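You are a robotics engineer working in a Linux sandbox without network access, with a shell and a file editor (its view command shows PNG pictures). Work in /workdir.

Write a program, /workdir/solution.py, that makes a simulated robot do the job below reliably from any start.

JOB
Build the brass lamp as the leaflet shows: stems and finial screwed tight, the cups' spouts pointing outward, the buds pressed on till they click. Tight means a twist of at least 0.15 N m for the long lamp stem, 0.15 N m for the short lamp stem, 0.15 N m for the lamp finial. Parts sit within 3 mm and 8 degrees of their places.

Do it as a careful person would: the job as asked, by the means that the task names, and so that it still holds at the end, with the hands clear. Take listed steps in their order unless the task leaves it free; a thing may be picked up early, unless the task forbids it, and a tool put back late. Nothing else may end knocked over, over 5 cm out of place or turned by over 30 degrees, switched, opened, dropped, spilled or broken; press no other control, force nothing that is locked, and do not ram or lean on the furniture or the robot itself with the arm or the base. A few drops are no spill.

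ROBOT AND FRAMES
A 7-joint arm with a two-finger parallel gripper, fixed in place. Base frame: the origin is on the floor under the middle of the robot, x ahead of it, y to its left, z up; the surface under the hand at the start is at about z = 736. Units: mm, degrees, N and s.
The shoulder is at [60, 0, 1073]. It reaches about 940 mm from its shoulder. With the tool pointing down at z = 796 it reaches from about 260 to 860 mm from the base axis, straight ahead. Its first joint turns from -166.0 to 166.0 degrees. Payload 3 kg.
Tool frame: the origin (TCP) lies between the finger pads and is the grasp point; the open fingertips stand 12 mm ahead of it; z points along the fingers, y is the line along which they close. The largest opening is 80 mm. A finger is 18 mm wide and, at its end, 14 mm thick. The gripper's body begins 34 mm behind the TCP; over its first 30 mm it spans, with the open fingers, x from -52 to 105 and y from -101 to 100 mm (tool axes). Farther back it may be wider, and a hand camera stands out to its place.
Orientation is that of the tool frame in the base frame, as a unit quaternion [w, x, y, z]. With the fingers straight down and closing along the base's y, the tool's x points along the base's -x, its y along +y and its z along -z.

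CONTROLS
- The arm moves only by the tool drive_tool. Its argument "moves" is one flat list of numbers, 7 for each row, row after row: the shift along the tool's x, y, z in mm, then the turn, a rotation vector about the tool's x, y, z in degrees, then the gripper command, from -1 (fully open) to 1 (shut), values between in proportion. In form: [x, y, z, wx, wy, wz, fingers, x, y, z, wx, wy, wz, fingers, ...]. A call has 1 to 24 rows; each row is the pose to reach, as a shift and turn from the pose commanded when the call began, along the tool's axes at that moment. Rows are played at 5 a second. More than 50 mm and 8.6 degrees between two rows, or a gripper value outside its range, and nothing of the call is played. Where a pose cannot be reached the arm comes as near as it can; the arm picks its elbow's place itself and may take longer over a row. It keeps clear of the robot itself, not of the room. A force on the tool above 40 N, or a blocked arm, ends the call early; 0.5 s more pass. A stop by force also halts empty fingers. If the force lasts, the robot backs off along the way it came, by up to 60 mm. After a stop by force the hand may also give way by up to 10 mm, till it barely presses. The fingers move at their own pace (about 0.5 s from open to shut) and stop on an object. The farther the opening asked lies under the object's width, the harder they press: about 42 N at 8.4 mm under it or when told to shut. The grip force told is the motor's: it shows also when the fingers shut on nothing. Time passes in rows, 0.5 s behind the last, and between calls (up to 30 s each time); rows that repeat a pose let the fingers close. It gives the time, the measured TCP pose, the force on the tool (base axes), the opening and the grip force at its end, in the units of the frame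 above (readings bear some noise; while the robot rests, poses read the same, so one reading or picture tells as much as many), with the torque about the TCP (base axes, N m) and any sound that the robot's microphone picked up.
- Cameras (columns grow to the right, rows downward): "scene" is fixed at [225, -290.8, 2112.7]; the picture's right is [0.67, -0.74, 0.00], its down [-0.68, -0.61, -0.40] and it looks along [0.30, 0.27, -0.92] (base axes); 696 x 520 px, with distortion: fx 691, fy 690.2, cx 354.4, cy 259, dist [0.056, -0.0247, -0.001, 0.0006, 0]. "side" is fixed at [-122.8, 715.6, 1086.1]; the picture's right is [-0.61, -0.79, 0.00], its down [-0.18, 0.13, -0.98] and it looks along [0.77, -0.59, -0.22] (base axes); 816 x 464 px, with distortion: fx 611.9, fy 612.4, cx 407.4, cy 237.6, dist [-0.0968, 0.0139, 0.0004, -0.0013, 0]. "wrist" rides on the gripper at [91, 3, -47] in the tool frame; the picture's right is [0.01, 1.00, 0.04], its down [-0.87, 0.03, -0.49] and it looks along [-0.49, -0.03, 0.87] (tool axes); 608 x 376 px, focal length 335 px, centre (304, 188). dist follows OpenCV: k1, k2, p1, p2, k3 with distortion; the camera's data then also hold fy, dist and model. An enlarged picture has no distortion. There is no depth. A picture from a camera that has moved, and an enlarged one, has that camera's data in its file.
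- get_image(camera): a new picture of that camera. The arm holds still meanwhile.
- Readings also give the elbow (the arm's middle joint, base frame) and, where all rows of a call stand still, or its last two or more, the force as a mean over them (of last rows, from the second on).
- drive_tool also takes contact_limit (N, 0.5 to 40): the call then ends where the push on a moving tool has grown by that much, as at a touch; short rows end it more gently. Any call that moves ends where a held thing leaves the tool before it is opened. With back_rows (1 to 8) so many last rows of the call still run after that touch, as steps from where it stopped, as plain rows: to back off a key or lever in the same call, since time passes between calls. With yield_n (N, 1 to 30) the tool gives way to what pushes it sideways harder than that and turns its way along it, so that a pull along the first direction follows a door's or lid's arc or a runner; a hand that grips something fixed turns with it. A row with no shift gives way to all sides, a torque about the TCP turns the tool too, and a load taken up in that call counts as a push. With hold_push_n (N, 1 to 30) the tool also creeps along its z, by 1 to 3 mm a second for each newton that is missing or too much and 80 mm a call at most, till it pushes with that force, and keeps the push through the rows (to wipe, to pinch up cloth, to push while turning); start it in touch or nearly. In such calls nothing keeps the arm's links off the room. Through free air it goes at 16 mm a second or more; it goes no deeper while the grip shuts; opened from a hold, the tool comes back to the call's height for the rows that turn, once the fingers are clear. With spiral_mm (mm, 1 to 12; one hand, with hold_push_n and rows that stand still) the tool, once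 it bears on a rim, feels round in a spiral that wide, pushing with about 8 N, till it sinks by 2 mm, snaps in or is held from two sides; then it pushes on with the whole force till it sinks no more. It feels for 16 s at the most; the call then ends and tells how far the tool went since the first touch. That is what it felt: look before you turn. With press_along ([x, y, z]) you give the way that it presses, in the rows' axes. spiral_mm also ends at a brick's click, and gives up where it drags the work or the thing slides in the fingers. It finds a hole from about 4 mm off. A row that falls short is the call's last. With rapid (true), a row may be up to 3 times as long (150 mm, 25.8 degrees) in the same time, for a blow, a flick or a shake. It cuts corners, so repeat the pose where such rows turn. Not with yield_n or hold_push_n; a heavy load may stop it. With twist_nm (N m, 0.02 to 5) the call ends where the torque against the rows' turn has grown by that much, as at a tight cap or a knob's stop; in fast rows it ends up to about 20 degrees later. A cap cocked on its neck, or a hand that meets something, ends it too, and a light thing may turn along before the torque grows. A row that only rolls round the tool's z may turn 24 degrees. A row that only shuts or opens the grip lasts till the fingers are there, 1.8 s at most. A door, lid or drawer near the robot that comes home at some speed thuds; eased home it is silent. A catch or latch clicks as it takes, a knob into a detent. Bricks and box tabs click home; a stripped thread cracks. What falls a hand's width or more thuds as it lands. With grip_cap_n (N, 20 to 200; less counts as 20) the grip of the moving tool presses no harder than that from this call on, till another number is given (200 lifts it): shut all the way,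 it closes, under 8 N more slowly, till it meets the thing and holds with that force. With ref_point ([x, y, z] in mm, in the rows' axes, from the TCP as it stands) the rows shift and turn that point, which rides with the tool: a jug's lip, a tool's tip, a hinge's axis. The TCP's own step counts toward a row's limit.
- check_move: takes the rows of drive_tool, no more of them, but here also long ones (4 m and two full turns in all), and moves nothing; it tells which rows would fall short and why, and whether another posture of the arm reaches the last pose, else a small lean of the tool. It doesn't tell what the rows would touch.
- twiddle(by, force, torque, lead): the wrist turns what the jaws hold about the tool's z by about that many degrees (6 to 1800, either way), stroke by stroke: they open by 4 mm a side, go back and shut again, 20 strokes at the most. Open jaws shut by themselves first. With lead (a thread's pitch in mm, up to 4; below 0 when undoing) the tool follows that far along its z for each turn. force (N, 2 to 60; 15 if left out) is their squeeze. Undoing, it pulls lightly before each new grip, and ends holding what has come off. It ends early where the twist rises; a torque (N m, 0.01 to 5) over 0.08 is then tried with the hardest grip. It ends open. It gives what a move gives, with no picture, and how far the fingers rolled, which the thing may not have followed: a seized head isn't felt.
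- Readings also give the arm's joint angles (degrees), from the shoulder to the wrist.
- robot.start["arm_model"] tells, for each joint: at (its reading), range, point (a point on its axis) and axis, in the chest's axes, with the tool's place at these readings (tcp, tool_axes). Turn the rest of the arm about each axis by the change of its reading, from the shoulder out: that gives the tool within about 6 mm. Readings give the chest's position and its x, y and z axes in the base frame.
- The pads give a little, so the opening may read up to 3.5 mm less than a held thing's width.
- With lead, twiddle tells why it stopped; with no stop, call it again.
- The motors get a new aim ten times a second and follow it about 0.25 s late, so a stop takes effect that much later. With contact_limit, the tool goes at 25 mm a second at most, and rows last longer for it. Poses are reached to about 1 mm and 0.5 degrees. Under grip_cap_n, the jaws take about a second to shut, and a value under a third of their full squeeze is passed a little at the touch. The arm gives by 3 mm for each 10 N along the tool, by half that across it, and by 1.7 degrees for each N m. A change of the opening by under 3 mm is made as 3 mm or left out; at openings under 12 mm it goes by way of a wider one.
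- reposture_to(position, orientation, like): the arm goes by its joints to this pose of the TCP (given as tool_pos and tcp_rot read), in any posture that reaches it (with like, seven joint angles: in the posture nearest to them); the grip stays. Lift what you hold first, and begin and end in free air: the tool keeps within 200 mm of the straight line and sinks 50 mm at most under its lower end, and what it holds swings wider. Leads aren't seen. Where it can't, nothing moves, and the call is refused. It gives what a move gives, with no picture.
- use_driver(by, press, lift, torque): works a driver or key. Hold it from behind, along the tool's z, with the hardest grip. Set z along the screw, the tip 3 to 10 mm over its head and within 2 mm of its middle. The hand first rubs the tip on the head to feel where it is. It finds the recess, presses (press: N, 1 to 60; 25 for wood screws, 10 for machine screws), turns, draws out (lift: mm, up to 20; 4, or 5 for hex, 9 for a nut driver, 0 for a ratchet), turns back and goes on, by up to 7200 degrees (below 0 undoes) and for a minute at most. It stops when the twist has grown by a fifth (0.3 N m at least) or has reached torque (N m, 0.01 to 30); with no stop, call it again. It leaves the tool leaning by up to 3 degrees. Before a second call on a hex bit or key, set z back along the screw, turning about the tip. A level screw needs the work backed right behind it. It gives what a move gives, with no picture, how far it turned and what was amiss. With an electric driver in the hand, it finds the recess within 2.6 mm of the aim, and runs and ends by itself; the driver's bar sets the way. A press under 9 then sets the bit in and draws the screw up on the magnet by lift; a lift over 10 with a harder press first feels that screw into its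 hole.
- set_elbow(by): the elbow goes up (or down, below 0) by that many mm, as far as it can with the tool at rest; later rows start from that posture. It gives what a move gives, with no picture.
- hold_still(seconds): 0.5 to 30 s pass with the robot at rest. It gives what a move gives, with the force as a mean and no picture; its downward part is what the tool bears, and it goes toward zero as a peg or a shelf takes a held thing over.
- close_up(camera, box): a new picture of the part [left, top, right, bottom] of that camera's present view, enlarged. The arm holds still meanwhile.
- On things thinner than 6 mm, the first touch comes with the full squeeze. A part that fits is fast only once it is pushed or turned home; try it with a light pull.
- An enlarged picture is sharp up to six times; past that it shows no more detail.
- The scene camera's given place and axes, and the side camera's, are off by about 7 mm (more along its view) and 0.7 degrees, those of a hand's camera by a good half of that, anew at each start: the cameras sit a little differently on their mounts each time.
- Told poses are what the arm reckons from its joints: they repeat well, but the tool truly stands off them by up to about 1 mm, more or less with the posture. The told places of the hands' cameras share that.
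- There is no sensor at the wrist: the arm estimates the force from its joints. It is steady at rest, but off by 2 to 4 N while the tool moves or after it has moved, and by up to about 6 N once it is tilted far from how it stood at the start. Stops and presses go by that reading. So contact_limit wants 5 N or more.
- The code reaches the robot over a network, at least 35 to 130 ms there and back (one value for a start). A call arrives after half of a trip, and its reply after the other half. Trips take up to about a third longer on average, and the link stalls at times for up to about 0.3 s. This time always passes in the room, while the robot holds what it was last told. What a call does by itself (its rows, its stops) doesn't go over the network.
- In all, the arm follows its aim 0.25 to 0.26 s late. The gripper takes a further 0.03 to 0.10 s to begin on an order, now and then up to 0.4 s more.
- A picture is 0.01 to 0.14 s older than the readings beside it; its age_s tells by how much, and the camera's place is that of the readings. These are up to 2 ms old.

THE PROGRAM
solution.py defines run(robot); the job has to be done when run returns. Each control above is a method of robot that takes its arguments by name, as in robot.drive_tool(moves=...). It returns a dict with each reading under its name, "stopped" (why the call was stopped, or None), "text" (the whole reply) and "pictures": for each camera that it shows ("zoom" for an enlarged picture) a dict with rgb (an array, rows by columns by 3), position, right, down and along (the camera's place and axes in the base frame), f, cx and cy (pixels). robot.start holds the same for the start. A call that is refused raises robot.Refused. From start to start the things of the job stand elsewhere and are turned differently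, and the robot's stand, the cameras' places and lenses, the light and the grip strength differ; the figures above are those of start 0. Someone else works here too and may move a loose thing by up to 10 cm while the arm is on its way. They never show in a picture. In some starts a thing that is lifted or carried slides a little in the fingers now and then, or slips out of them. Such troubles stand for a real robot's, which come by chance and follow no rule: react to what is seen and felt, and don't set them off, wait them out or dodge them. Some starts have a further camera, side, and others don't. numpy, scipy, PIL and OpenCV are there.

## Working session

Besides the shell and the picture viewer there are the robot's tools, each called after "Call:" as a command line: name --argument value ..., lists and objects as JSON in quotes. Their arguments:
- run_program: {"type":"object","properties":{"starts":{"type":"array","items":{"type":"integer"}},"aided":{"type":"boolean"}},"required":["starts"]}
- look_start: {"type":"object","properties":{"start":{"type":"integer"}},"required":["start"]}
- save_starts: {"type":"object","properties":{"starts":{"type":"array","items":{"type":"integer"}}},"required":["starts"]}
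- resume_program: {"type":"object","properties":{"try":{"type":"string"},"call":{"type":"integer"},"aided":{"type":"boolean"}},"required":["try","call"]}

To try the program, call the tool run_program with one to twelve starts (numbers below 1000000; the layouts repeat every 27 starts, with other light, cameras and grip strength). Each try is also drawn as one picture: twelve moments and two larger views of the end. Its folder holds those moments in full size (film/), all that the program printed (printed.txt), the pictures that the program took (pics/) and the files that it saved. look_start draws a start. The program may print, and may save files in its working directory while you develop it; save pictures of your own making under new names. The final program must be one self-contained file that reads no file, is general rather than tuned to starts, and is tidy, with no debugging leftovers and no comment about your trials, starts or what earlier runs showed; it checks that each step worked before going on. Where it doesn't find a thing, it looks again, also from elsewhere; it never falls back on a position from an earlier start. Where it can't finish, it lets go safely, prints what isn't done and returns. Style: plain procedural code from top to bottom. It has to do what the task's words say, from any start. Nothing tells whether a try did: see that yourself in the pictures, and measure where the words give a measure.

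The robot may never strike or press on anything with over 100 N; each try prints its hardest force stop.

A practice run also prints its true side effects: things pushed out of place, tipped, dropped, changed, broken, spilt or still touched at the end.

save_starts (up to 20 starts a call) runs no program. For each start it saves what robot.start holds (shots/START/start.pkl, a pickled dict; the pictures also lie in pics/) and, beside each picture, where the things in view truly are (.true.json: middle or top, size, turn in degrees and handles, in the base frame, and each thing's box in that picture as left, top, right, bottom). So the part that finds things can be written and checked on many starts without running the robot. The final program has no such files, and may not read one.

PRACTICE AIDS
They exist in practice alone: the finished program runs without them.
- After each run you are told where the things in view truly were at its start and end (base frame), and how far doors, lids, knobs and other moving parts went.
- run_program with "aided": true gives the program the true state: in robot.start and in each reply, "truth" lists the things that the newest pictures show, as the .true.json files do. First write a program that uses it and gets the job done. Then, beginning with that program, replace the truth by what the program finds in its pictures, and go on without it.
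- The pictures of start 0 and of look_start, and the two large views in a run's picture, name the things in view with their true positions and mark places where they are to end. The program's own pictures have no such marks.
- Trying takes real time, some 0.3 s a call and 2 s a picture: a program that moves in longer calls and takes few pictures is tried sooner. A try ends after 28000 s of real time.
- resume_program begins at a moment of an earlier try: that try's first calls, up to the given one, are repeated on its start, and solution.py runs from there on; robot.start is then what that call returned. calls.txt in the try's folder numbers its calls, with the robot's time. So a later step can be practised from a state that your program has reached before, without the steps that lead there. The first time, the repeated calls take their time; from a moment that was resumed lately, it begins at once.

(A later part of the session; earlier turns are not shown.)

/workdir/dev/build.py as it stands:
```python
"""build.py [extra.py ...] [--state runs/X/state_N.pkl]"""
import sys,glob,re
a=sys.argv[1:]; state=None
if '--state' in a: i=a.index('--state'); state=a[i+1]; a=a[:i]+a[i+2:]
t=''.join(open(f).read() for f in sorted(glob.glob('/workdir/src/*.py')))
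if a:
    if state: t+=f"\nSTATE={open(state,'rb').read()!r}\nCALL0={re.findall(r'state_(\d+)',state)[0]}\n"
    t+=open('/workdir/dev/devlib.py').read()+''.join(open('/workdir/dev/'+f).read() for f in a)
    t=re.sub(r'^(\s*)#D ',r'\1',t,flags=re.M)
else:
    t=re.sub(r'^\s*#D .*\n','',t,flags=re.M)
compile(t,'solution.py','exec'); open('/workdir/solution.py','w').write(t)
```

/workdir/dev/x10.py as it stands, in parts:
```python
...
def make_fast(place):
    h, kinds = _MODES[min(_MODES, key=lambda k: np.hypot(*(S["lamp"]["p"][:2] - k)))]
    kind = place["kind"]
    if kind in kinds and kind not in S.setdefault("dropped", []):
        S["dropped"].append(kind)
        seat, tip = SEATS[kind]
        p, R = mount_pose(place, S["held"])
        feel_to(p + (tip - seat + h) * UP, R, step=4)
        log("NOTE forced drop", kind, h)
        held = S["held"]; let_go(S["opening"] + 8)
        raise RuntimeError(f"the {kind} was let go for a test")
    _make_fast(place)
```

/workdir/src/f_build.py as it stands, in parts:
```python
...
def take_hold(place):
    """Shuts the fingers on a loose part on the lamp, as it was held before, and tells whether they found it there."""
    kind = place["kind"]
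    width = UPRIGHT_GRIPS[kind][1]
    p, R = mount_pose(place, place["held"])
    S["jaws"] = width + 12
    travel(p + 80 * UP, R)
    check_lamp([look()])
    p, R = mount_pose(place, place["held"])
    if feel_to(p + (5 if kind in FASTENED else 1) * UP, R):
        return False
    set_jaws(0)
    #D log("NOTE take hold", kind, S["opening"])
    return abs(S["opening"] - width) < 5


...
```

Call:
run_program --starts '[174,175,176,177,178,179,180,181,182,183,184,185]' --aided true

```text
start 174: the program ran to its end; ended at 1916 s after 1066 calls; force stops 0; side effects: none; picture: runs/034_start174/film.png
truly, at the start (base frame, mm): lamp foot middle [326.0, 627.0, 780.0], turned 160.0 degrees; round drip dish middle [558.0, 614.0, 762.0], turned 147.0 degrees; five-armed lamp branch middle [61.0, 818.0, 770.0], turned -53.0 degrees; five-lipped oil bowl middle [744.0, 538.0, 763.0], turned 72.0 degrees; spouted oil cup middle [459.0, 404.0, 762.0], turned -175.0 degrees; spouted oil cup middle [544.0, 353.0, 762.0], turned 172.0 degrees; spouted oil cup middle [559.0, 245.0, 754.0], turned 157.0 degrees; spouted oil cup middle [457.0, 508.0, 762.0], turned -6.0 degrees; spouted oil cup middle [659.0, 293.0, 754.0], turned -104.0 degrees; long lamp stem middle [152.0, 553.0, 761.0], turned 172.0 degrees; short lamp stem middle [188.0, 694.0, 791.0], turned -148.0 degrees; lamp finial middle [408.0, 761.0, 760.0], turned -118.0 degrees; lamp bud middle [643.0, 450.0, 762.0], turned -98.0 degrees; lamp bud middle [533.0, 541.0, 765.0], turned 147.0 degrees; lamp bud middle [575.0, 514.0, 765.0], turned 147.0 degrees; lamp bud middle [617.0, 486.0, 765.0], turned 147.0 degrees
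truly, at the end (base frame, mm): lamp foot middle [313.0, 622.0, 780.0], turned 155.0 degrees; round drip dish middle [312.0, 623.0, 794.0], turned 145.0 degrees; five-armed lamp branch middle [307.0, 618.0, 877.0], turned 124.0 degrees; five-lipped oil bowl middle [312.0, 622.0, 935.0], turned -164.0 degrees; spouted oil cup middle [390.0, 620.0, 880.0], turned -2.0 degrees; spouted oil cup middle [339.0, 694.0, 880.0], turned 70.0 degrees; spouted oil cup middle [252.0, 669.0, 880.0], turned 142.0 degrees; spouted oil cup middle [249.0, 579.0, 880.0], turned -146.0 degrees; spouted oil cup middle [334.0, 548.0, 880.0], turned -74.0 degrees; long lamp stem middle [313.0, 622.0, 847.0], turned -1.0 degrees; short lamp stem middle [313.0, 622.0, 918.0], turned 92.0 degrees; lamp finial middle [313.0, 622.0, 970.0], turned -37.0 degrees; lamp bud middle [337.0, 690.0, 895.0], turned 78.0 degrees; lamp bud middle [256.0, 666.0, 895.0], turned 9.0 degrees; lamp bud middle [333.0, 553.0, 895.0], turned -144.0 degrees; lamp bud middle [253.0, 582.0, 895.0], turned 28.0 degrees
Trying again: the dish was let go for a test
Trying again: the cup was let go for a test
Trying again: the cup left the fingers
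Trying again: the hand couldn't get at the cup
The lamp is built.

start 175: the program ran to its end; ended at 2076 s after 1162 calls; force stops 0; side effects: none; picture: runs/034_start175/film.png
truly, at the start (base frame, mm): lamp foot middle [564.0, 390.0, 773.0], turned 132.0 degrees; round drip dish middle [783.0, 311.0, 756.0], turned 127.0 degrees; five-armed lamp branch middle [360.0, 705.0, 763.0], turned -176.0 degrees; five-lipped oil bowl middle [917.0, 195.0, 756.0], turned 139.0 degrees; spouted oil cup middle [494.0, 109.0, 747.0], turned 115.0 degrees; spouted oil cup middle [740.0, -49.0, 747.0], turned -48.0 degrees; spouted oil cup middle [687.0, 67.0, 755.0], turned 30.0 degrees; spouted oil cup middle [688.0, 205.0, 755.0], turned 130.0 degrees; spouted oil cup middle [566.0, 16.0, 747.0], turned -63.0 degrees; long lamp stem middle [374.0, 419.0, 755.0], turned 154.0 degrees; short lamp stem middle [468.0, 532.0, 784.0], turned 14.0 degrees; lamp finial middle [685.0, 453.0, 754.0], turned 64.0 degrees; lamp bud middle [705.0, 291.0, 759.0], turned 127.0 degrees; lamp bud middle [618.0, 235.0, 756.0], turned 13.0 degrees; lamp bud middle [582.0, 292.0, 747.0], turned -52.0 degrees; lamp bud middle [796.0, 172.0, 759.0], turned 127.0 degrees
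truly, at the end (base frame, mm): lamp foot middle [557.0, 385.0, 773.0], turned 136.0 degrees; round drip dish middle [557.0, 384.0, 788.0], turned 154.0 degrees; five-armed lamp branch middle [551.0, 384.0, 870.0], turned 99.0 degrees; five-lipped oil bowl middle [558.0, 385.0, 928.0], turned 28.0 degrees; spouted oil cup middle [522.0, 454.0, 873.0], turned 117.0 degrees; spouted oil cup middle [482.0, 373.0, 873.0], turned -171.0 degrees; spouted oil cup middle [612.0, 440.0, 873.0], turned 45.0 degrees; spouted oil cup middle [546.0, 309.0, 873.0], turned -99.0 degrees; spouted oil cup middle [626.0, 351.0, 873.0], turned -27.0 degrees; long lamp stem middle [557.0, 385.0, 841.0], turned -149.0 degrees; short lamp stem middle [557.0, 385.0, 911.0], turned -52.0 degrees; lamp finial middle [557.0, 385.0, 963.0], turned -96.0 degrees; lamp bud middle [547.0, 314.0, 888.0], turned 130.0 degrees; lamp bud middle [622.0, 353.0, 888.0], turned 144.0 degrees; lamp bud middle [524.0, 449.0, 888.0], turned -40.0 degrees; lamp bud middle [486.0, 374.0, 888.0], turned 19.0 degrees
Trying again: the fingers missed the dish
Trying again: the dish was let go for a test
Trying again: the long stem was let go for a test
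Trying again: the branch was let go for a test
Trying again: the short stem was let go for a test
Trying again: the cup was let go for a test
Trying again: the bud was let go for a test
Trying again: the bowl was let go for a test
Trying again: the finial was let go for a test
The lamp is built.

start 176: the program ran to its end; ended at 2150 s after 1159 calls; force stops 0; side effects: none; picture: runs/034_start176/film.png
truly, at the start (base frame, mm): lamp foot middle [211.0, 625.0, 781.0], turned 164.0 degrees; round drip dish middle [424.0, 698.0, 763.0], turned 166.0 degrees; five-armed lamp branch middle [-121.0, 796.0, 771.0], turned -159.0 degrees; five-lipped oil bowl middle [604.0, 702.0, 764.0], turned 31.0 degrees; spouted oil cup middle [350.0, 513.0, 763.0], turned -59.0 degrees; spouted oil cup middle [591.0, 415.0, 757.0], turned -12.0 degrees; spouted oil cup middle [521.0, 456.0, 763.0], turned -91.0 degrees; spouted oil cup middle [371.0, 583.0, 763.0], turned 174.0 degrees; spouted oil cup middle [634.0, 517.0, 755.0], turned 178.0 degrees; long lamp stem middle [70.0, 542.0, 763.0], turned 99.0 degrees; short lamp stem middle [-42.0, 694.0, 768.0], turned 176.0 degrees; lamp finial middle [72.0, 778.0, 770.0], turned 20.0 degrees; lamp bud middle [376.0, 633.0, 766.0], turned 166.0 degrees; lamp bud middle [433.0, 578.0, 763.0], turned 29.0 degrees; lamp bud middle [303.0, 557.0, 755.0], turned -98.0 degrees; lamp bud middle [558.0, 633.0, 763.0], turned 19.0 degrees
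truly, at the end (base frame, mm): lamp foot middle [211.0, 614.0, 781.0], turned 157.0 degrees; round drip dish middle [210.0, 615.0, 795.0], turned 163.0 degrees; five-armed lamp branch middle [212.0, 621.0, 878.0], turned -10.0 degrees; five-lipped oil bowl middle [211.0, 613.0, 936.0], turned -81.0 degrees; spouted oil cup middle [244.0, 545.0, 881.0], turned -64.0 degrees; spouted oil cup middle [143.0, 651.0, 881.0], turned 151.0 degrees; spouted oil cup middle [154.0, 561.0, 881.0], turned -136.0 degrees; spouted oil cup middle [225.0, 691.0, 881.0], turned 80.0 degrees; spouted oil cup middle [287.0, 625.0, 881.0], turned 7.0 degrees; long lamp stem middle [211.0, 614.0, 848.0], turned 45.0 degrees; short lamp stem middle [211.0, 614.0, 919.0], turned -54.0 degrees; lamp finial middle [211.0, 614.0, 971.0], turned -129.0 degrees; lamp bud middle [242.0, 549.0, 896.0], turned -141.0 degrees; lamp bud middle [223.0, 685.0, 896.0], turned -115.0 degrees; lamp bud middle [282.0, 624.0, 896.0], turned -38.0 degrees; lamp bud middle [147.0, 648.0, 896.0], turned -32.0 degrees
Trying again: the dish was let go for a test
Trying again: the long stem was let go for a test
Trying again: the branch was let go for a test
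Trying again: the short stem was let go for a test
Trying again: the cup was let go for a test
Trying again: the bud was let go for a test
Trying again: the bowl was let go for a test
Trying again: the finial was let go for a test
The lamp is built.

start 177: the program ran to its end; ended at 1645 s after 836 calls; force stops 0; side effects: none; picture: runs/034_start177/film.png
truly, at the start (base frame, mm): lamp foot middle [561.0, 116.0, 767.0], turned -21.0 degrees; round drip dish middle [761.0, 8.0, 749.0], turned 105.0 degrees; five-armed lamp branch middle [528.0, 535.0, 757.0], turned -32.0 degrees; five-lipped oil bowl middle [805.0, -167.0, 750.0], turned 76.0 degrees; spouted oil cup middle [463.0, -88.0, 741.0], turned 5.0 degrees; spouted oil cup middle [567.0, -154.0, 749.0], turned -20.0 degrees; spouted oil cup middle [648.0, -83.0, 749.0], turned 14.0 degrees; spouted oil cup middle [620.0, -11.0, 749.0], turned -3.0 degrees; spouted oil cup middle [695.0, -278.0, 741.0], turned 161.0 degrees; long lamp stem middle [443.0, 304.0, 757.0], turned -78.0 degrees; short lamp stem middle [501.0, 371.0, 754.0], turned 152.0 degrees; lamp finial middle [725.0, 193.0, 747.0], turned -19.0 degrees; lamp bud middle [680.0, 19.0, 752.0], turned 105.0 degrees; lamp bud middle [705.0, -167.0, 749.0], turned -28.0 degrees; lamp bud middle [729.0, -206.0, 749.0], turned -69.0 degrees; lamp bud middle [719.0, -126.0, 752.0], turned 105.0 degrees
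truly, at the end (base frame, mm): lamp foot middle [557.0, 113.0, 767.0], turned -22.0 degrees; round drip dish middle [556.0, 113.0, 781.0], turned 140.0 degrees; five-armed lamp branch middle [560.0, 107.0, 864.0], turned -148.0 degrees; five-lipped oil bowl middle [557.0, 112.0, 922.0], turned 0.0 degrees; spouted oil cup middle [562.0, 190.0, 867.0], turned 86.0 degrees; spouted oil cup middle [598.0, 47.0, 867.0], turned -57.0 degrees; spouted oil cup middle [632.0, 132.0, 867.0], turned 14.0 degrees; spouted oil cup middle [508.0, 54.0, 867.0], turned -130.0 degrees; spouted oil cup middle [485.0, 141.0, 867.0], turned 159.0 degrees; long lamp stem middle [557.0, 113.0, 834.0], turned -1.0 degrees; short lamp stem middle [557.0, 113.0, 905.0], turned 93.0 degrees; lamp finial middle [557.0, 113.0, 957.0], turned -176.0 degrees; lamp bud middle [490.0, 140.0, 882.0], turned 0.0 degrees; lamp bud middle [561.0, 185.0, 882.0], turned 93.0 degrees; lamp bud middle [595.0, 52.0, 882.0], turned -76.0 degrees; lamp bud middle [511.0, 58.0, 882.0], turned 63.0 degrees
The lamp is built.

start 178: the program ran to its end; ended at 2169 s after 1189 calls; force stops 0; side effects: none; picture: runs/034_start178/film.png
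truly, at the start (base frame, mm): lamp foot middle [609.0, 83.0, 768.0], turned 96.0 degrees; round drip dish middle [768.0, -98.0, 750.0], turned 93.0 degrees; five-armed lamp branch middle [674.0, 426.0, 758.0], turned -137.0 degrees; five-lipped oil bowl middle [827.0, -283.0, 751.0], turned -144.0 degrees; spouted oil cup middle [393.0, -158.0, 742.0], turned -150.0 degrees; spouted oil cup middle [628.0, -343.0, 742.0], turned -82.0 degrees; spouted oil cup middle [609.0, -257.0, 750.0], turned -168.0 degrees; spouted oil cup middle [577.0, -187.0, 750.0], turned -177.0 degrees; spouted oil cup middle [445.0, -275.0, 742.0], turned -51.0 degrees; long lamp stem middle [440.0, 231.0, 750.0], turned 24.0 degrees; short lamp stem middle [626.0, 297.0, 779.0], turned 3.0 degrees; lamp finial middle [702.0, 227.0, 749.0], turned 39.0 degrees; lamp bud middle [595.0, -39.0, 750.0], turned -76.0 degrees; lamp bud middle [711.0, -284.0, 750.0], turned -138.0 degrees; lamp bud middle [539.0, -57.0, 750.0], turned -171.0 degrees; lamp bud middle [662.0, -219.0, 750.0], turned 16.0 degrees
truly, at the end (base frame, mm): lamp foot middle [604.0, 82.0, 768.0], turned 96.0 degrees; round drip dish middle [604.0, 82.0, 782.0], turned 135.0 degrees; five-armed lamp branch middle [607.0, 76.0, 865.0], turned -151.0 degrees; five-lipped oil bowl middle [604.0, 83.0, 923.0], turned 135.0 degrees; spouted oil cup middle [613.0, 158.0, 868.0], turned 84.0 degrees; spouted oil cup middle [641.0, 14.0, 868.0], turned -61.0 degrees; spouted oil cup middle [552.0, 25.0, 868.0], turned -133.0 degrees; spouted oil cup middle [534.0, 114.0, 868.0], turned 155.0 degrees; spouted oil cup middle [679.0, 97.0, 868.0], turned 11.0 degrees; long lamp stem middle [604.0, 82.0, 835.0], turned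 -103.0 degrees; short lamp stem middle [604.0, 82.0, 906.0], turned -14.0 degrees; lamp finial middle [604.0, 82.0, 958.0], turned -114.0 degrees; lamp bud middle [555.0, 29.0, 883.0], turned -153.0 degrees; lamp bud middle [675.0, 96.0, 883.0], turned -2.0 degrees; lamp bud middle [612.0, 153.0, 883.0], turned 80.0 degrees; lamp bud middle [639.0, 19.0, 883.0], turned -41.0 degrees
Trying again: the dish was let go for a test
Trying again: the long stem was let go for a test
Trying again: the branch was let go for a test
Trying again: the short stem was let go for a test
Trying again: the cup was let go for a test
Trying again: the bud was let go for a test
Trying again: the bowl was let go for a test
Trying again: the finial was let go for a test
The lamp is built.

start 179: the program ran to its end; ended at 2076 s after 1150 calls; force stops 0; side effects: none; picture: runs/034_start179/film.png
truly, at the start (base frame, mm): lamp foot middle [541.0, 21.0, 764.0], turned 97.0 degrees; round drip dish middle [770.0, -170.0, 746.0], turned 100.0 degrees; five-armed lamp branch middle [597.0, 372.0, 754.0], turned -179.0 degrees; five-lipped oil bowl middle [784.0, -370.0, 747.0], turned -96.0 degrees; spouted oil cup middle [471.0, -245.0, 738.0], turned 89.0 degrees; spouted oil cup middle [625.0, -390.0, 746.0], turned -83.0 degrees; spouted oil cup middle [430.0, -343.0, 738.0], turned 134.0 degrees; spouted oil cup middle [590.0, -214.0, 746.0], turned -148.0 degrees; spouted oil cup middle [614.0, -462.0, 738.0], turned 146.0 degrees; long lamp stem middle [429.0, 143.0, 746.0], turned 113.0 degrees; short lamp stem middle [601.0, 190.0, 775.0], turned -1.0 degrees; lamp finial middle [763.0, -19.0, 744.0], turned 117.0 degrees; lamp bud middle [676.0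, -355.0, 746.0], turned 171.0 degrees; lamp bud middle [664.0, -266.0, 746.0], turned -90.0 degrees; lamp bud middle [774.0, -297.0, 746.0], turned -50.0 degrees; lamp bud middle [717.0, -300.0, 749.0], turned 100.0 degrees
truly, at the end (base frame, mm): lamp foot middle [536.0, 24.0, 764.0], turned 88.0 degrees; round drip dish middle [537.0, 24.0, 778.0], turned 51.0 degrees; five-armed lamp branch middle [532.0, 18.0, 861.0], turned 143.0 degrees; five-lipped oil bowl middle [536.0, 24.0, 919.0], turned 140.0 degrees; spouted oil cup middle [538.0, 101.0, 864.0], turned 89.0 degrees; spouted oil cup middle [580.0, -39.0, 864.0], turned -55.0 degrees; spouted oil cup middle [609.0, 46.0, 864.0], turned 17.0 degrees; spouted oil cup middle [489.0, -37.0, 864.0], turned -127.0 degrees; spouted oil cup middle [463.0, 49.0, 864.0], turned 161.0 degrees; long lamp stem middle [536.0, 24.0, 831.0], turned 155.0 degrees; short lamp stem middle [536.0, 24.0, 902.0], turned -37.0 degrees; lamp finial middle [536.0, 24.0, 954.0], turned 70.0 degrees; lamp bud middle [605.0, 44.0, 878.0], turned 28.0 degrees; lamp bud middle [537.0, 96.0, 878.0], turned 83.0 degrees; lamp bud middle [577.0, -35.0, 878.0], turned 101.0 degrees; lamp bud middle [468.0, 48.0, 878.0], turned -2.0 degrees
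Trying again: the fingers missed the dish
Trying again: the dish was let go for a test
Trying again: the long stem was let go for a test
Trying again: the branch was let go for a test
Trying again: the short stem was let go for a test
Trying again: the cup was let go for a test
Trying again: the bud was let go for a test
Trying again: the bowl was let go for a test
Trying again: the finial was let go for a test
The lamp is built.

start 180: the program ran to its end; ended at 2320 s after 1305 calls; force stops 0; side effects: none; picture: runs/034_start180/film.png
truly, at the start (base frame, mm): lamp foot middle [585.0, 42.0, 773.0], turned -168.0 degrees; round drip dish middle [727.0, -143.0, 755.0], turned 90.0 degrees; five-armed lamp branch middle [640.0, 439.0, 762.0], turned 53.0 degrees; five-lipped oil bowl middle [766.0, -303.0, 756.0], turned -38.0 degrees; spouted oil cup middle [514.0, -148.0, 755.0], turned 77.0 degrees; spouted oil cup middle [561.0, -237.0, 755.0], turned 156.0 degrees; spouted oil cup middle [500.0, -250.0, 755.0], turned 135.0 degrees; spouted oil cup middle [389.0, -114.0, 747.0], turned 132.0 degrees; spouted oil cup middle [583.0, -399.0, 747.0], turned -125.0 degrees; long lamp stem middle [458.0, 278.0, 755.0], turned -94.0 degrees; short lamp stem middle [616.0, 264.0, 760.0], turned 46.0 degrees; lamp finial middle [744.0, 209.0, 761.0], turned -71.0 degrees; lamp bud middle [574.0, -112.0, 755.0], turned 60.0 degrees; lamp bud middle [658.0, -319.0, 755.0], turned 2.0 degrees; lamp bud middle [491.0, -51.0, 747.0], turned 103.0 degrees; lamp bud middle [651.0, -261.0, 758.0], turned 90.0 degrees
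truly, at the end (base frame, mm): lamp foot middle [579.0, 37.0, 773.0], turned 179.0 degrees; round drip dish middle [579.0, 37.0, 787.0], turned 68.0 degrees; five-armed lamp branch middle [573.0, 42.0, 869.0], turned 56.0 degrees; five-lipped oil bowl middle [579.0, 37.0, 928.0], turned -161.0 degrees; spouted oil cup middle [656.0, 40.0, 873.0], turned 2.0 degrees; spouted oil cup middle [518.0, -9.0, 873.0], turned -142.0 degrees; spouted oil cup middle [605.0, -34.0, 873.0], turned -70.0 degrees; spouted oil cup middle [601.0, 112.0, 873.0], turned 74.0 degrees; spouted oil cup middle [515.0, 81.0, 873.0], turned 146.0 degrees; long lamp stem middle [579.0, 37.0, 840.0], turned -25.0 degrees; short lamp stem middle [579.0, 37.0, 911.0], turned -120.0 degrees; lamp finial middle [579.0, 37.0, 963.0], turned -135.0 degrees; lamp bud middle [520.0, 78.0, 887.0], turned 169.0 degrees; lamp bud middle [599.0, 107.0, 887.0], turned 78.0 degrees; lamp bud middle [603.0, -30.0, 887.0], turned 62.0 degrees; lamp bud middle [522.0, -6.0, 887.0], turned 10.0 degrees
Trying again: the dish was let go for a test
Trying again: the bud left the fingers
Trying again: the long stem was let go for a test
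Trying again: the branch was let go for a test
Trying again: the short stem was let go for a test
Trying again: the cup was let go for a test
Trying again: the bud was let go for a test
Trying again: the bowl was let go for a test
Trying again: the finial was let go for a test
The lamp is built.

start 181: the program ran to its end; ended at 1864 s after 1016 calls; force stops 0; side effects: none; picture: runs/034_start181/film.png
truly, at the start (base frame, mm): lamp foot middle [531.0, 319.0, 764.0], turned -120.0 degrees; round drip dish middle [785.0, 234.0, 747.0], turned 123.0 degrees; five-armed lamp branch middle [466.0, 703.0, 754.0], turned 39.0 degrees; five-lipped oil bowl middle [926.0, 91.0, 747.0], turned 38.0 degrees; spouted oil cup middle [608.0, 125.0, 746.0], turned -50.0 degrees; spouted oil cup middle [662.0, 52.0, 746.0], turned 78.0 degrees; spouted oil cup middle [674.0, -60.0, 742.0], turned 162.0 degrees; spouted oil cup middle [639.0, 191.0, 746.0], turned 103.0 degrees; spouted oil cup middle [755.0, -11.0, 746.0], turned 152.0 degrees; long lamp stem middle [367.0, 343.0, 746.0], turned -80.0 degrees; short lamp stem middle [485.0, 504.0, 775.0], turned 86.0 degrees; lamp finial middle [607.0, 576.0, 753.0], turned -115.0 degrees; lamp bud middle [591.0, 186.0, 747.0], turned -2.0 degrees; lamp bud middle [751.0, 81.0, 747.0], turned -146.0 degrees; lamp bud middle [857.0, 63.0, 747.0], turned -176.0 degrees; lamp bud middle [663.0, 255.0, 739.0], turned 128.0 degrees
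truly, at the end (base frame, mm): lamp foot middle [526.0, 314.0, 764.0], turned -126.0 degrees; round drip dish middle [527.0, 314.0, 779.0], turned 91.0 degrees; five-armed lamp branch middle [531.0, 309.0, 861.0], turned -127.0 degrees; five-lipped oil bowl middle [525.0, 314.0, 919.0], turned -126.0 degrees; spouted oil cup middle [449.0, 315.0, 864.0], turned 179.0 degrees; spouted oil cup middle [503.0, 387.0, 864.0], turned 107.0 degrees; spouted oil cup middle [589.0, 358.0, 864.0], turned 35.0 degrees; spouted oil cup middle [588.0, 267.0, 864.0], turned -37.0 degrees; spouted oil cup middle [501.0, 241.0, 864.0], turned -109.0 degrees; long lamp stem middle [526.0, 314.0, 832.0], turned 11.0 degrees; short lamp stem middle [526.0, 314.0, 902.0], turned -30.0 degrees; lamp finial middle [526.0, 314.0, 955.0], turned 104.0 degrees; lamp bud middle [453.0, 315.0, 879.0], turned 172.0 degrees; lamp bud middle [502.0, 245.0, 879.0], turned -132.0 degrees; lamp bud middle [504.0, 382.0, 879.0], turned -44.0 degrees; lamp bud middle [584.0, 355.0, 879.0], turned -43.0 degrees
Trying again: the fingers missed the dish
Trying again: the long stem was let go for a test
Trying again: the bud was let go for a test
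The lamp is built.

start 182: the program ran to its end; ended at 1962 s after 1059 calls; force stops 0; side effects: none; picture: runs/034_start182/film.png
truly, at the start (base frame, mm): lamp foot middle [527.0, 431.0, 778.0], turned 131.0 degrees; round drip dish middle [731.0, 354.0, 760.0], turned 127.0 degrees; five-armed lamp branch middle [350.0, 768.0, 768.0], turned -49.0 degrees; five-lipped oil bowl middle [877.0, 263.0, 760.0], turned -145.0 degrees; spouted oil cup middle [540.0, 222.0, 760.0], turned -128.0 degrees; spouted oil cup middle [608.0, 2.0, 752.0], turned -47.0 degrees; spouted oil cup middle [705.0, 14.0, 752.0], turned 165.0 degrees; spouted oil cup middle [624.0, 246.0, 760.0], turned 40.0 degrees; spouted oil cup middle [701.0, 193.0, 760.0], turned 116.0 degrees; long lamp stem middle [313.0, 511.0, 768.0], turned -168.0 degrees; short lamp stem middle [382.0, 558.0, 789.0], turned 13.0 degrees; lamp finial middle [662.0, 529.0, 758.0], turned -56.0 degrees; lamp bud middle [652.0, 334.0, 763.0], turned 127.0 degrees; lamp bud middle [518.0, 321.0, 752.0], turned -141.0 degrees; lamp bud middle [774.0, 158.0, 760.0], turned -109.0 degrees; lamp bud middle [599.0, 341.0, 760.0], turned -154.0 degrees
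truly, at the end (base frame, mm): lamp foot middle [524.0, 432.0, 778.0], turned 127.0 degrees; round drip dish middle [524.0, 432.0, 792.0], turned 165.0 degrees; five-armed lamp branch middle [517.0, 430.0, 875.0], turned 106.0 degrees; five-lipped oil bowl middle [524.0, 433.0, 933.0], turned 106.0 degrees; spouted oil cup middle [480.0, 495.0, 878.0], turned 125.0 degrees; spouted oil cup middle [450.0, 410.0, 878.0], turned -164.0 degrees; spouted oil cup middle [521.0, 355.0, 878.0], turned -92.0 degrees; spouted oil cup middle [571.0, 493.0, 878.0], turned 53.0 degrees; spouted oil cup middle [596.0, 406.0, 878.0], turned -20.0 degrees; long lamp stem middle [524.0, 432.0, 845.0], turned -173.0 degrees; short lamp stem middle [524.0, 432.0, 916.0], turned -51.0 degrees; lamp finial middle [524.0, 432.0, 968.0], turned -85.0 degrees; lamp bud middle [454.0, 411.0, 893.0], turned 16.0 degrees; lamp bud middle [483.0, 491.0, 893.0], turned -100.0 degrees; lamp bud middle [591.0, 407.0, 893.0], turned 145.0 degrees; lamp bud middle [521.0, 360.0, 893.0], turned -78.0 degrees
Trying again: the fingers met something on their way to the long stem
Trying again: the fingers met something on their way to the long stem
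Trying again: the branch was let go for a test
Trying again: the cup left the fingers
Trying again: the finial was let go for a test
The lamp is built.

start 183: the program ran to its end; ended at 1958 s after 1104 calls; force stops 0; side effects: none; picture: runs/034_start183/film.png
truly, at the start (base frame, mm): lamp foot middle [536.0, 184.0, 775.0], turned 119.0 degrees; round drip dish middle [781.0, 40.0, 757.0], turned 105.0 degrees; five-armed lamp branch middle [561.0, 556.0, 765.0], turned -122.0 degrees; five-lipped oil bowl middle [816.0, -92.0, 758.0], turned 105.0 degrees; spouted oil cup middle [598.0, -86.0, 757.0], turned -9.0 degrees; spouted oil cup middle [457.0, -128.0, 749.0], turned -39.0 degrees; spouted oil cup middle [540.0, -230.0, 749.0], turned 151.0 degrees; spouted oil cup middle [633.0, 15.0, 757.0], turned 165.0 degrees; spouted oil cup middle [728.0, -241.0, 749.0], turned -153.0 degrees; long lamp stem middle [423.0, 347.0, 756.0], turned -94.0 degrees; short lamp stem middle [551.0, 360.0, 786.0], turned -124.0 degrees; lamp finial middle [752.0, 251.0, 755.0], turned 47.0 degrees; lamp bud middle [683.0, -80.0, 757.0], turned 48.0 degrees; lamp bud middle [713.0, 3.0, 760.0], turned 105.0 degrees; lamp bud middle [726.0, -45.0, 760.0], turned 105.0 degrees; lamp bud middle [902.0, -135.0, 752.0], turned 15.0 degrees
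truly, at the end (base frame, mm): lamp foot middle [529.0, 181.0, 775.0], turned 104.0 degrees; round drip dish middle [528.0, 182.0, 789.0], turned 107.0 degrees; five-armed lamp branch middle [526.0, 175.0, 872.0], turned 150.0 degrees; five-lipped oil bowl middle [530.0, 182.0, 930.0], turned 9.0 degrees; spouted oil cup middle [581.0, 124.0, 875.0], turned -48.0 degrees; spouted oil cup middle [599.0, 213.0, 875.0], turned 25.0 degrees; spouted oil cup middle [521.0, 258.0, 875.0], turned 96.0 degrees; spouted oil cup middle [454.0, 197.0, 875.0], turned 168.0 degrees; spouted oil cup middle [491.0, 115.0, 875.0], turned -120.0 degrees; long lamp stem middle [529.0, 181.0, 842.0], turned 2.0 degrees; short lamp stem middle [529.0, 181.0, 913.0], turned 99.0 degrees; lamp finial middle [529.0, 181.0, 965.0], turned -116.0 degrees; lamp bud middle [521.0, 253.0, 890.0], turned 107.0 degrees; lamp bud middle [459.0, 196.0, 890.0], turned -8.0 degrees; lamp bud middle [493.0, 119.0, 890.0], turned 161.0 degrees; lamp bud middle [577.0, 128.0, 890.0], turned 147.0 degrees
Trying again: the short stem was let go for a test
Trying again: the fingers missed the cup
Trying again: the bowl was let go for a test
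The lamp is built.

start 184: the program ran to its end; ended at 2154 s after 1153 calls; force stops 0; side effects: none; picture: runs/034_start184/film.png
truly, at the start (base frame, mm): lamp foot middle [598.0, 397.0, 767.0], turned 124.0 degrees; round drip dish middle [788.0, 299.0, 749.0], turned 122.0 degrees; five-armed lamp branch middle [463.0, 690.0, 757.0], turned -51.0 degrees; five-lipped oil bowl middle [890.0, 143.0, 750.0], turned 31.0 degrees; spouted oil cup middle [522.0, 147.0, 741.0], turned -85.0 degrees; spouted oil cup middle [700.0, 78.0, 749.0], turned -160.0 degrees; spouted oil cup middle [784.0, -6.0, 741.0], turned 52.0 degrees; spouted oil cup middle [668.0, 181.0, 749.0], turned -127.0 degrees; spouted oil cup middle [636.0, -22.0, 741.0], turned 154.0 degrees; long lamp stem middle [513.0, 468.0, 748.0], turned -67.0 degrees; short lamp stem middle [507.0, 539.0, 778.0], turned 7.0 degrees; lamp finial middle [683.0, 505.0, 748.0], turned 68.0 degrees; lamp bud middle [601.0, 204.0, 749.0], turned 146.0 degrees; lamp bud middle [628.0, 276.0, 749.0], turned -95.0 degrees; lamp bud middle [761.0, 201.0, 752.0], turned 122.0 degrees; lamp bud middle [771.0, 102.0, 749.0], turned -108.0 degrees
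truly, at the end (base frame, mm): lamp foot middle [596.0, 395.0, 767.0], turned 123.0 degrees; round drip dish middle [595.0, 394.0, 781.0], turned 117.0 degrees; five-armed lamp branch middle [601.0, 391.0, 864.0], turned -124.0 degrees; five-lipped oil bowl middle [596.0, 395.0, 922.0], turned -122.0 degrees; spouted oil cup middle [569.0, 467.0, 867.0], turned 109.0 degrees; spouted oil cup middle [660.0, 352.0, 867.0], turned -34.0 degrees; spouted oil cup middle [657.0, 442.0, 867.0], turned 38.0 degrees; spouted oil cup middle [574.0, 321.0, 867.0], turned -107.0 degrees; spouted oil cup middle [519.0, 392.0, 867.0], turned -178.0 degrees; long lamp stem middle [596.0, 395.0, 834.0], turned -107.0 degrees; short lamp stem middle [596.0, 395.0, 905.0], turned -101.0 degrees; lamp finial middle [596.0, 395.0, 957.0], turned 97.0 degrees; lamp bud middle [576.0, 326.0, 882.0], turned -91.0 degrees; lamp bud middle [655.0, 354.0, 882.0], turned -54.0 degrees; lamp bud middle [524.0, 392.0, 882.0], turned 11.0 degrees; lamp bud middle [571.0, 462.0, 882.0], turned 105.0 degrees
Trying again: the dish left the fingers
Trying again: the fingers missed the cup
Trying again: the cup was let go for a test
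Trying again: the cup left the fingers
Trying again: the bud left the fingers
Trying again: the bowl was let go for a test
The lamp is built.

start 185: the program ran to its end; ended at 1779 s after 954 calls; force stops 0; side effects: none; picture: runs/034_start185/film.png
truly, at the start (base frame, mm): lamp foot middle [496.0, 443.0, 780.0], turned 153.0 degrees; round drip dish middle [741.0, 342.0, 763.0], turned 130.0 degrees; five-armed lamp branch middle [334.0, 713.0, 770.0], turned -21.0 degrees; five-lipped oil bowl middle [852.0, 223.0, 763.0], turned -76.0 degrees; spouted oil cup middle [553.0, 230.0, 762.0], turned 24.0 degrees; spouted oil cup middle [561.0, 91.0, 754.0], turned 160.0 degrees; spouted oil cup middle [673.0, 95.0, 762.0], turned -4.0 degrees; spouted oil cup middle [639.0, 170.0, 762.0], turned -41.0 degrees; spouted oil cup middle [757.0, 101.0, 762.0], turned -50.0 degrees; long lamp stem middle [305.0, 503.0, 770.0], turned -137.0 degrees; short lamp stem middle [379.0, 528.0, 791.0], turned -128.0 degrees; lamp finial middle [531.0, 614.0, 769.0], turned -11.0 degrees; lamp bud middle [663.0, 317.0, 766.0], turned 130.0 degrees; lamp bud middle [653.0, 247.0, 763.0], turned 39.0 degrees; lamp bud middle [751.0, 172.0, 763.0], turned -145.0 degrees; lamp bud middle [760.0, 203.0, 766.0], turned 130.0 degrees
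truly, at the end (base frame, mm): lamp foot middle [491.0, 439.0, 780.0], turned 145.0 degrees; round drip dish middle [491.0, 439.0, 795.0], turned 139.0 degrees; five-armed lamp branch middle [497.0, 437.0, 877.0], turned -110.0 degrees; five-lipped oil bowl middle [491.0, 439.0, 935.0], turned -178.0 degrees; spouted oil cup middle [447.0, 502.0, 880.0], turned 124.0 degrees; spouted oil cup middle [488.0, 362.0, 880.0], turned -92.0 degrees; spouted oil cup middle [538.0, 500.0, 880.0], turned 53.0 degrees; spouted oil cup middle [563.0, 413.0, 880.0], turned -21.0 degrees; spouted oil cup middle [416.0, 417.0, 880.0], turned -164.0 degrees; long lamp stem middle [491.0, 439.0, 848.0], turned 82.0 degrees; short lamp stem middle [491.0, 439.0, 918.0], turned 140.0 degrees; lamp finial middle [491.0, 439.0, 971.0], turned 99.0 degrees; lamp bud middle [422.0, 419.0, 895.0], turned 5.0 degrees; lamp bud middle [559.0, 415.0, 895.0], turned 175.0 degrees; lamp bud middle [535.0, 496.0, 895.0], turned 28.0 degrees; lamp bud middle [489.0, 367.0, 895.0], turned 146.0 degrees
Trying again: the dish was let go for a test
Trying again: the long stem isn't where it was
Trying again: the bud was let go for a test
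Trying again: the finial was let go for a test
The lamp is built.
```

```bash
cd /workdir && for r in runs/034_*; do echo "== $r"; grep -h "^NOTE\|^MISHAP" $r/log.txt | grep -v "for a test" | sed "s/NOTE //; s/forced drop/DROP/; s/take hold/hold/" | cut -c1-110 | tr '\n' ';'; echo; done; grep -l "crack" runs/034_*/log.txt; grep -c "thud" runs/034_*/log.txt | tr '\n' ' '
```

```text
== runs/034_start174
DROP dish 75;hold dish 21.4;DROP cup 75;hold cup 37.0;MISHAP the cup left the fingers ['pick_up', 'play'];MISHAP the hand couldn't get at the cup ['make_room'];
== runs/034_start175
MISHAP the fingers missed the dish ['pick_up'];DROP dish 3;hold dish 21.6;DROP long stem 3;hold long stem 25.2;DROP branch 3;hold branch 23.8;DROP short stem 3;hold short stem 23.4;DROP cup 3;hold cup 37.1;DROP bud 3;hold bud 13.7;DROP bowl 3;hold bowl 21.6;DROP finial 3;hold finial 27.0;
== runs/034_start176
DROP dish 3;hold dish 21.1;DROP long stem 3;hold long stem 25.2;DROP branch 3;hold branch 23.6;DROP short stem 3;hold short stem 23.0;DROP cup 3;hold cup 37.1;DROP bud 3;hold bud 13.4;DROP bowl 3;hold bowl 21.2;DROP finial 3;hold finial 26.2;
== runs/034_start177

== runs/034_start178
DROP dish -2;hold dish 20.9;DROP long stem -2;hold long stem 24.9;DROP branch -2;hold branch 23.5;DROP short stem -2;hold short stem 23.5;DROP cup -2;hold cup 37.1;DROP bud -2;hold bud 13.3;DROP bowl -2;hold bowl 21.5;DROP finial -2;hold finial 26.4;
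== runs/034_start179
MISHAP the fingers missed the dish ['pick_up'];DROP dish 12;hold dish 20.6;DROP long stem 12;hold long stem 25.2;DROP branch 12;hold branch 23.5;DROP short stem 12;hold short stem 23.3;DROP cup 12;hold cup 37.0;DROP bud 12;hold bud 12.7;DROP bowl 12;hold bowl 20.4;DROP finial 12;hold finial 26.9;
== runs/034_start180
DROP dish 12;hold dish 21.4;MISHAP the bud left the fingers ['pick_up', 'play'];DROP long stem 12;hold long stem 25.2;DROP branch 12;hold branch 23.1;DROP short stem 12;hold short stem 23.1;DROP cup 12;hold cup 37.1;DROP bud 12;hold bud 12.9;DROP bowl 12;hold bowl 21.1;DROP finial 12;hold finial 26.9;
== runs/034_start181
MISHAP the fingers missed the dish ['pick_up'];DROP long stem 75;hold long stem 25.6;DROP bud 75;hold bud 13.5;
== runs/034_start182
MISHAP the fingers met something on their way to the long stem ['pick_up'];MISHAP the fingers met something on their way to the long stem ['pick_up'];DROP branch 75;hold branch 22.7;MISHAP the cup left the fingers ['pick_up', 'play'];DROP finial 75;hold finial 27.1;
== runs/034_start183
DROP short stem 75;hold short stem 23.3;MISHAP the fingers missed the cup ['pick_up'];DROP bowl 75;hold bowl 20.5;
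== runs/034_start184
MISHAP the dish left the fingers ['pick_up', 'play'];MISHAP the fingers missed the cup ['pick_up'];DROP cup 50;hold cup 37.8;MISHAP the cup left the fingers ['pick_up', 'play'];hold cup 37.6;hold cup 37.4;MISHAP the bud left the fingers ['pick_up', 'play'];DROP bowl 50;hold bowl 21.4;hold bowl 21.3;
== runs/034_start185
DROP dish 50;hold dish 7.3;MISHAP the long stem isn't where it was ['close_in'];DROP bud 50;hold bud 13.6;DROP finial 50;hold finial 26.8;
runs/034_start174/log.txt:1 runs/034_start175/log.txt:0 runs/034_start176/log.txt:0 runs/034_start177/log.txt:0 runs/034_start178/log.txt:0 runs/034_start179/log.txt:0 runs/034_start180/log.txt:0 runs/034_start181/log.txt:0 runs/034_start182/log.txt:1 runs/034_start183/log.txt:0 runs/034_start184/log.txt:0 runs/034_start185/log.txt:0 
```

```bash
cd /workdir && for s in 175 179 181; do echo == $s; grep -h "^   dish \|^PICK dish\|^MISHAP the fingers" runs/034_start$s/log.txt | cut -c1-90 | head -6; done; echo == 182; grep -n "MISHAP the fingers met" runs/034_start182/log.txt; grep -h -B5 "MISHAP the fingers met" runs/034_start182/log.txt | sed 's/ T=\[[^]]*\]//' | cut -c1-330; grep -h "^PICK long\|^   long stem" runs/034_start182/log.txt | cut -c1-260
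```

```text
== 175
   dish [783.65 309.94 748.15] r=787 tilt=0 0.96 
PICK dish [783.67 310.04 748.8 ] tilt 0 score 0.66 {'p': array([783.67, 310.04, 767.8 ]), 
MISHAP the fingers missed the dish ['pick_up']
   dish [779.62 247.78 748.21] r=761 tilt=0 0.99
PICK dish [779.58 247.73 748.34] tilt 0 score 0.98 {'p': array([779.58, 247.73, 767.34]), 
== 179
   dish [ 770.3  -170.53  739.88] r=730 tilt=0 0.96 
PICK dish [ 770.04 -170.46  739.64] tilt 0 score 0.98 {'p': array([ 770.04, -170.46,  758.
MISHAP the fingers missed the dish ['pick_up']
   dish [ 719.27 -155.36  739.67] r=677 tilt=0 0.95
PICK dish [ 719.12 -155.67  739.41] tilt 0 score 0.97 {'p': array([ 719.12, -155.67,  758.
== 181
   dish [783.96 232.33 739.07] r=760 tilt=0 0.97 
PICK dish [784.57 232.51 739.48] tilt 0 score 0.67 {'p': array([784.57, 232.51, 758.48]), 
MISHAP the fingers missed the dish ['pick_up']
   dish [807.58 179.2  739.14] r=769 tilt=0 0.97
PICK dish [807.93 179.19 739.26] tilt 0 score 0.99 {'p': array([807.93, 179.19, 758.26]), 
== 182
276:MISHAP the fingers met something on their way to the long stem ['pick_up']
350:MISHAP the fingers met something on their way to the long stem ['pick_up']
  #195 drive_tool n=3 to=[-10.7,-2.4,60.2,-0.1,0.0,-0.1,-0.5] -> t=280.9 p=[280.9,512.0,816.5] F=[0.0,0.2,0.5] op=60.5 gf=0.1 q=[90,29,-15,125,-77,39,-51]
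  #196 get_image camera=wrist -> 
PICK long stem [357.33 520.85 768.7 ] tilt 90 score 0.91 {'p': array([325.76, 515.47, 777.07]), 'width': 29.6, 'regrasps': 1, 'cost': 101.5384578907532, 'jaws': 41.6} 49.168963539189036
  #197 drive_tool n=2 to=[-0.4,-0.7,10.0,-0.2,0.8,0.3,-0.0] -> t=282.3 p=[287.8,513.3,809.5] F=[1.0,1.7,1.4] op=41.6 gf=0.0 q=[89,30,-15,124,-78,39,-49]
  #198 drive_tool contact_limit=7 n=10 to=[0.2,0.2,50.0,-0.1,0.1,0.1,-0.0] -> stopped=stopped in row 10: TOUCH the tool got t=285.2 p=[322.6,515.6,780.1] F=[0.4,0.2,0.6] op=41.6 gf=0.0 q=[88,36,-18,120,-81,35,-48]
MISHAP the fingers met something on their way to the long stem ['pick_up']
--
  #248 drive_tool n=3 to=[6.8,2.7,63.1,0.1,0.0,0.1,-0.5] -> t=357.0 p=[300.4,519.3,828.8] F=[0.8,0.6,-0.2] op=60.1 gf=0.0 q=[88,27,-19,124,-43,29,94]
  #249 get_image camera=wrist -> 
PICK long stem [357.51 520.98 767.6 ] tilt 90 score 0.89 {'p': array([329.75, 516.35, 776.09]), 'width': 29.6, 'regrasps': 1, 'cost': 122.78586639263729, 'jaws': 41.6} 29.963608751462573
  #250 drive_tool n=2 to=[0.7,0.4,10.8,0.0,-0.5,-0.1,-0.0] -> t=358.4 p=[305.4,518.5,819.2] F=[0.2,1.1,0.9] op=42.0 gf=0.1 q=[88,29,-20,123,-44,28,95]
  #251 drive_tool contact_limit=7 n=10 to=[0.1,0.2,49.8,-0.1,0.0,-0.1,-0.0] -> stopped=stopped in row 10: TOUCH the tool got t=361.3 p=[327.6,516.9,780.6] F=[-0.4,0.5,2.9] op=41.8 gf=0.0 q=[87,36,-22,120,-44,23,95]
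MISHAP the fingers met something on their way to the long stem ['pick_up']
   long stem [357.13 520.47 768.17] r=599 tilt=89 0.86 
PICK long stem [357.33 520.85 768.7 ] tilt 90 score 0.91 {'p': array([325.76, 515.47, 777.07]), 'width': 29.6, 'regrasps': 1, 'cost': 101.5384578907532, 'jaws': 41.6} 49.168963539189036
   long stem [357.24 520.28 768.38] r=599 tilt=90 0.87 
PICK long stem [357.51 520.98 767.6 ] tilt 90 score 0.89 {'p': array([329.75, 516.35, 776.09]), 'width': 29.6, 'regrasps': 1, 'cost': 122.78586639263729, 'jaws': 41.6} 29.963608751462573
   long stem [357.37 520.35 768.1 ] r=599 tilt=90 0.87 
PICK long stem [357.99 521.19 767.71] tilt 89 score 0.92 {'p': array([298.66, 509.7 , 777.08]), 'width': 25.7, 'regrasps': 1, 'cost': 141.26046258724904, 'jaws': 37.7} 48.04995045533252
PICK long stem [200.76 470.02 744.87] tilt 0 score 0.95 {'p': array([200.76, 470.02, 806.87]), 'width': 25.7, 'regrasps': 0, 'cost': -39.986057595645626, 'jaws': 37.7} 1.854871140949399e-05
```

```bash
cd /workdir && cat > dev/tidy.py <<'E'
import ast,re,collections
t=open('/workdir/solution.py').read(); tree=ast.parse(t)
names=collections.Counter(n.id for n in ast.walk(tree) if isinstance(n,ast.Name) and isinstance(n.ctx,ast.Load))
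for n in tree.body:
    if isinstance(n,ast.FunctionDef):
        if not names[n.name] and n.name!='run': print('unused func',n.name)
        loads={x.id for x in ast.walk(n) if isinstance(x,ast.Name) and isinstance(x.ctx,ast.Load)}
        for x in ast.walk(n):
            if isinstance(x,ast.Name) and isinstance(x.ctx,ast.Store) and x.id not in loads and x.id!='_': print('unused local',n.name,x.id)
            if isinstance(x,ast.arg) and x.arg not in loads: print('unused arg',n.name,x.arg)
    if isinstance(n,ast.Assign):
        for x in n.targets:
            if isinstance(x,ast.Name) and not names[x.id]: print('unused const',x.id)
    if isinstance(n,(ast.Import,ast.ImportFrom)):
        for a in n.names:
            if not names[a.asname or a.name]: print('unused import',a.name)
print([i for i,l in enumerate(t.splitlines(),1) if len(l)>120], re.findall(r'truth|open\(|pickle|start \d|trial|#D',t), len(t.splitlines()))
E
python3 dev/build.py && python3 dev/tidy.py && cp solution.py dev/final_v3.py
```

```text
[] [] 1974
```

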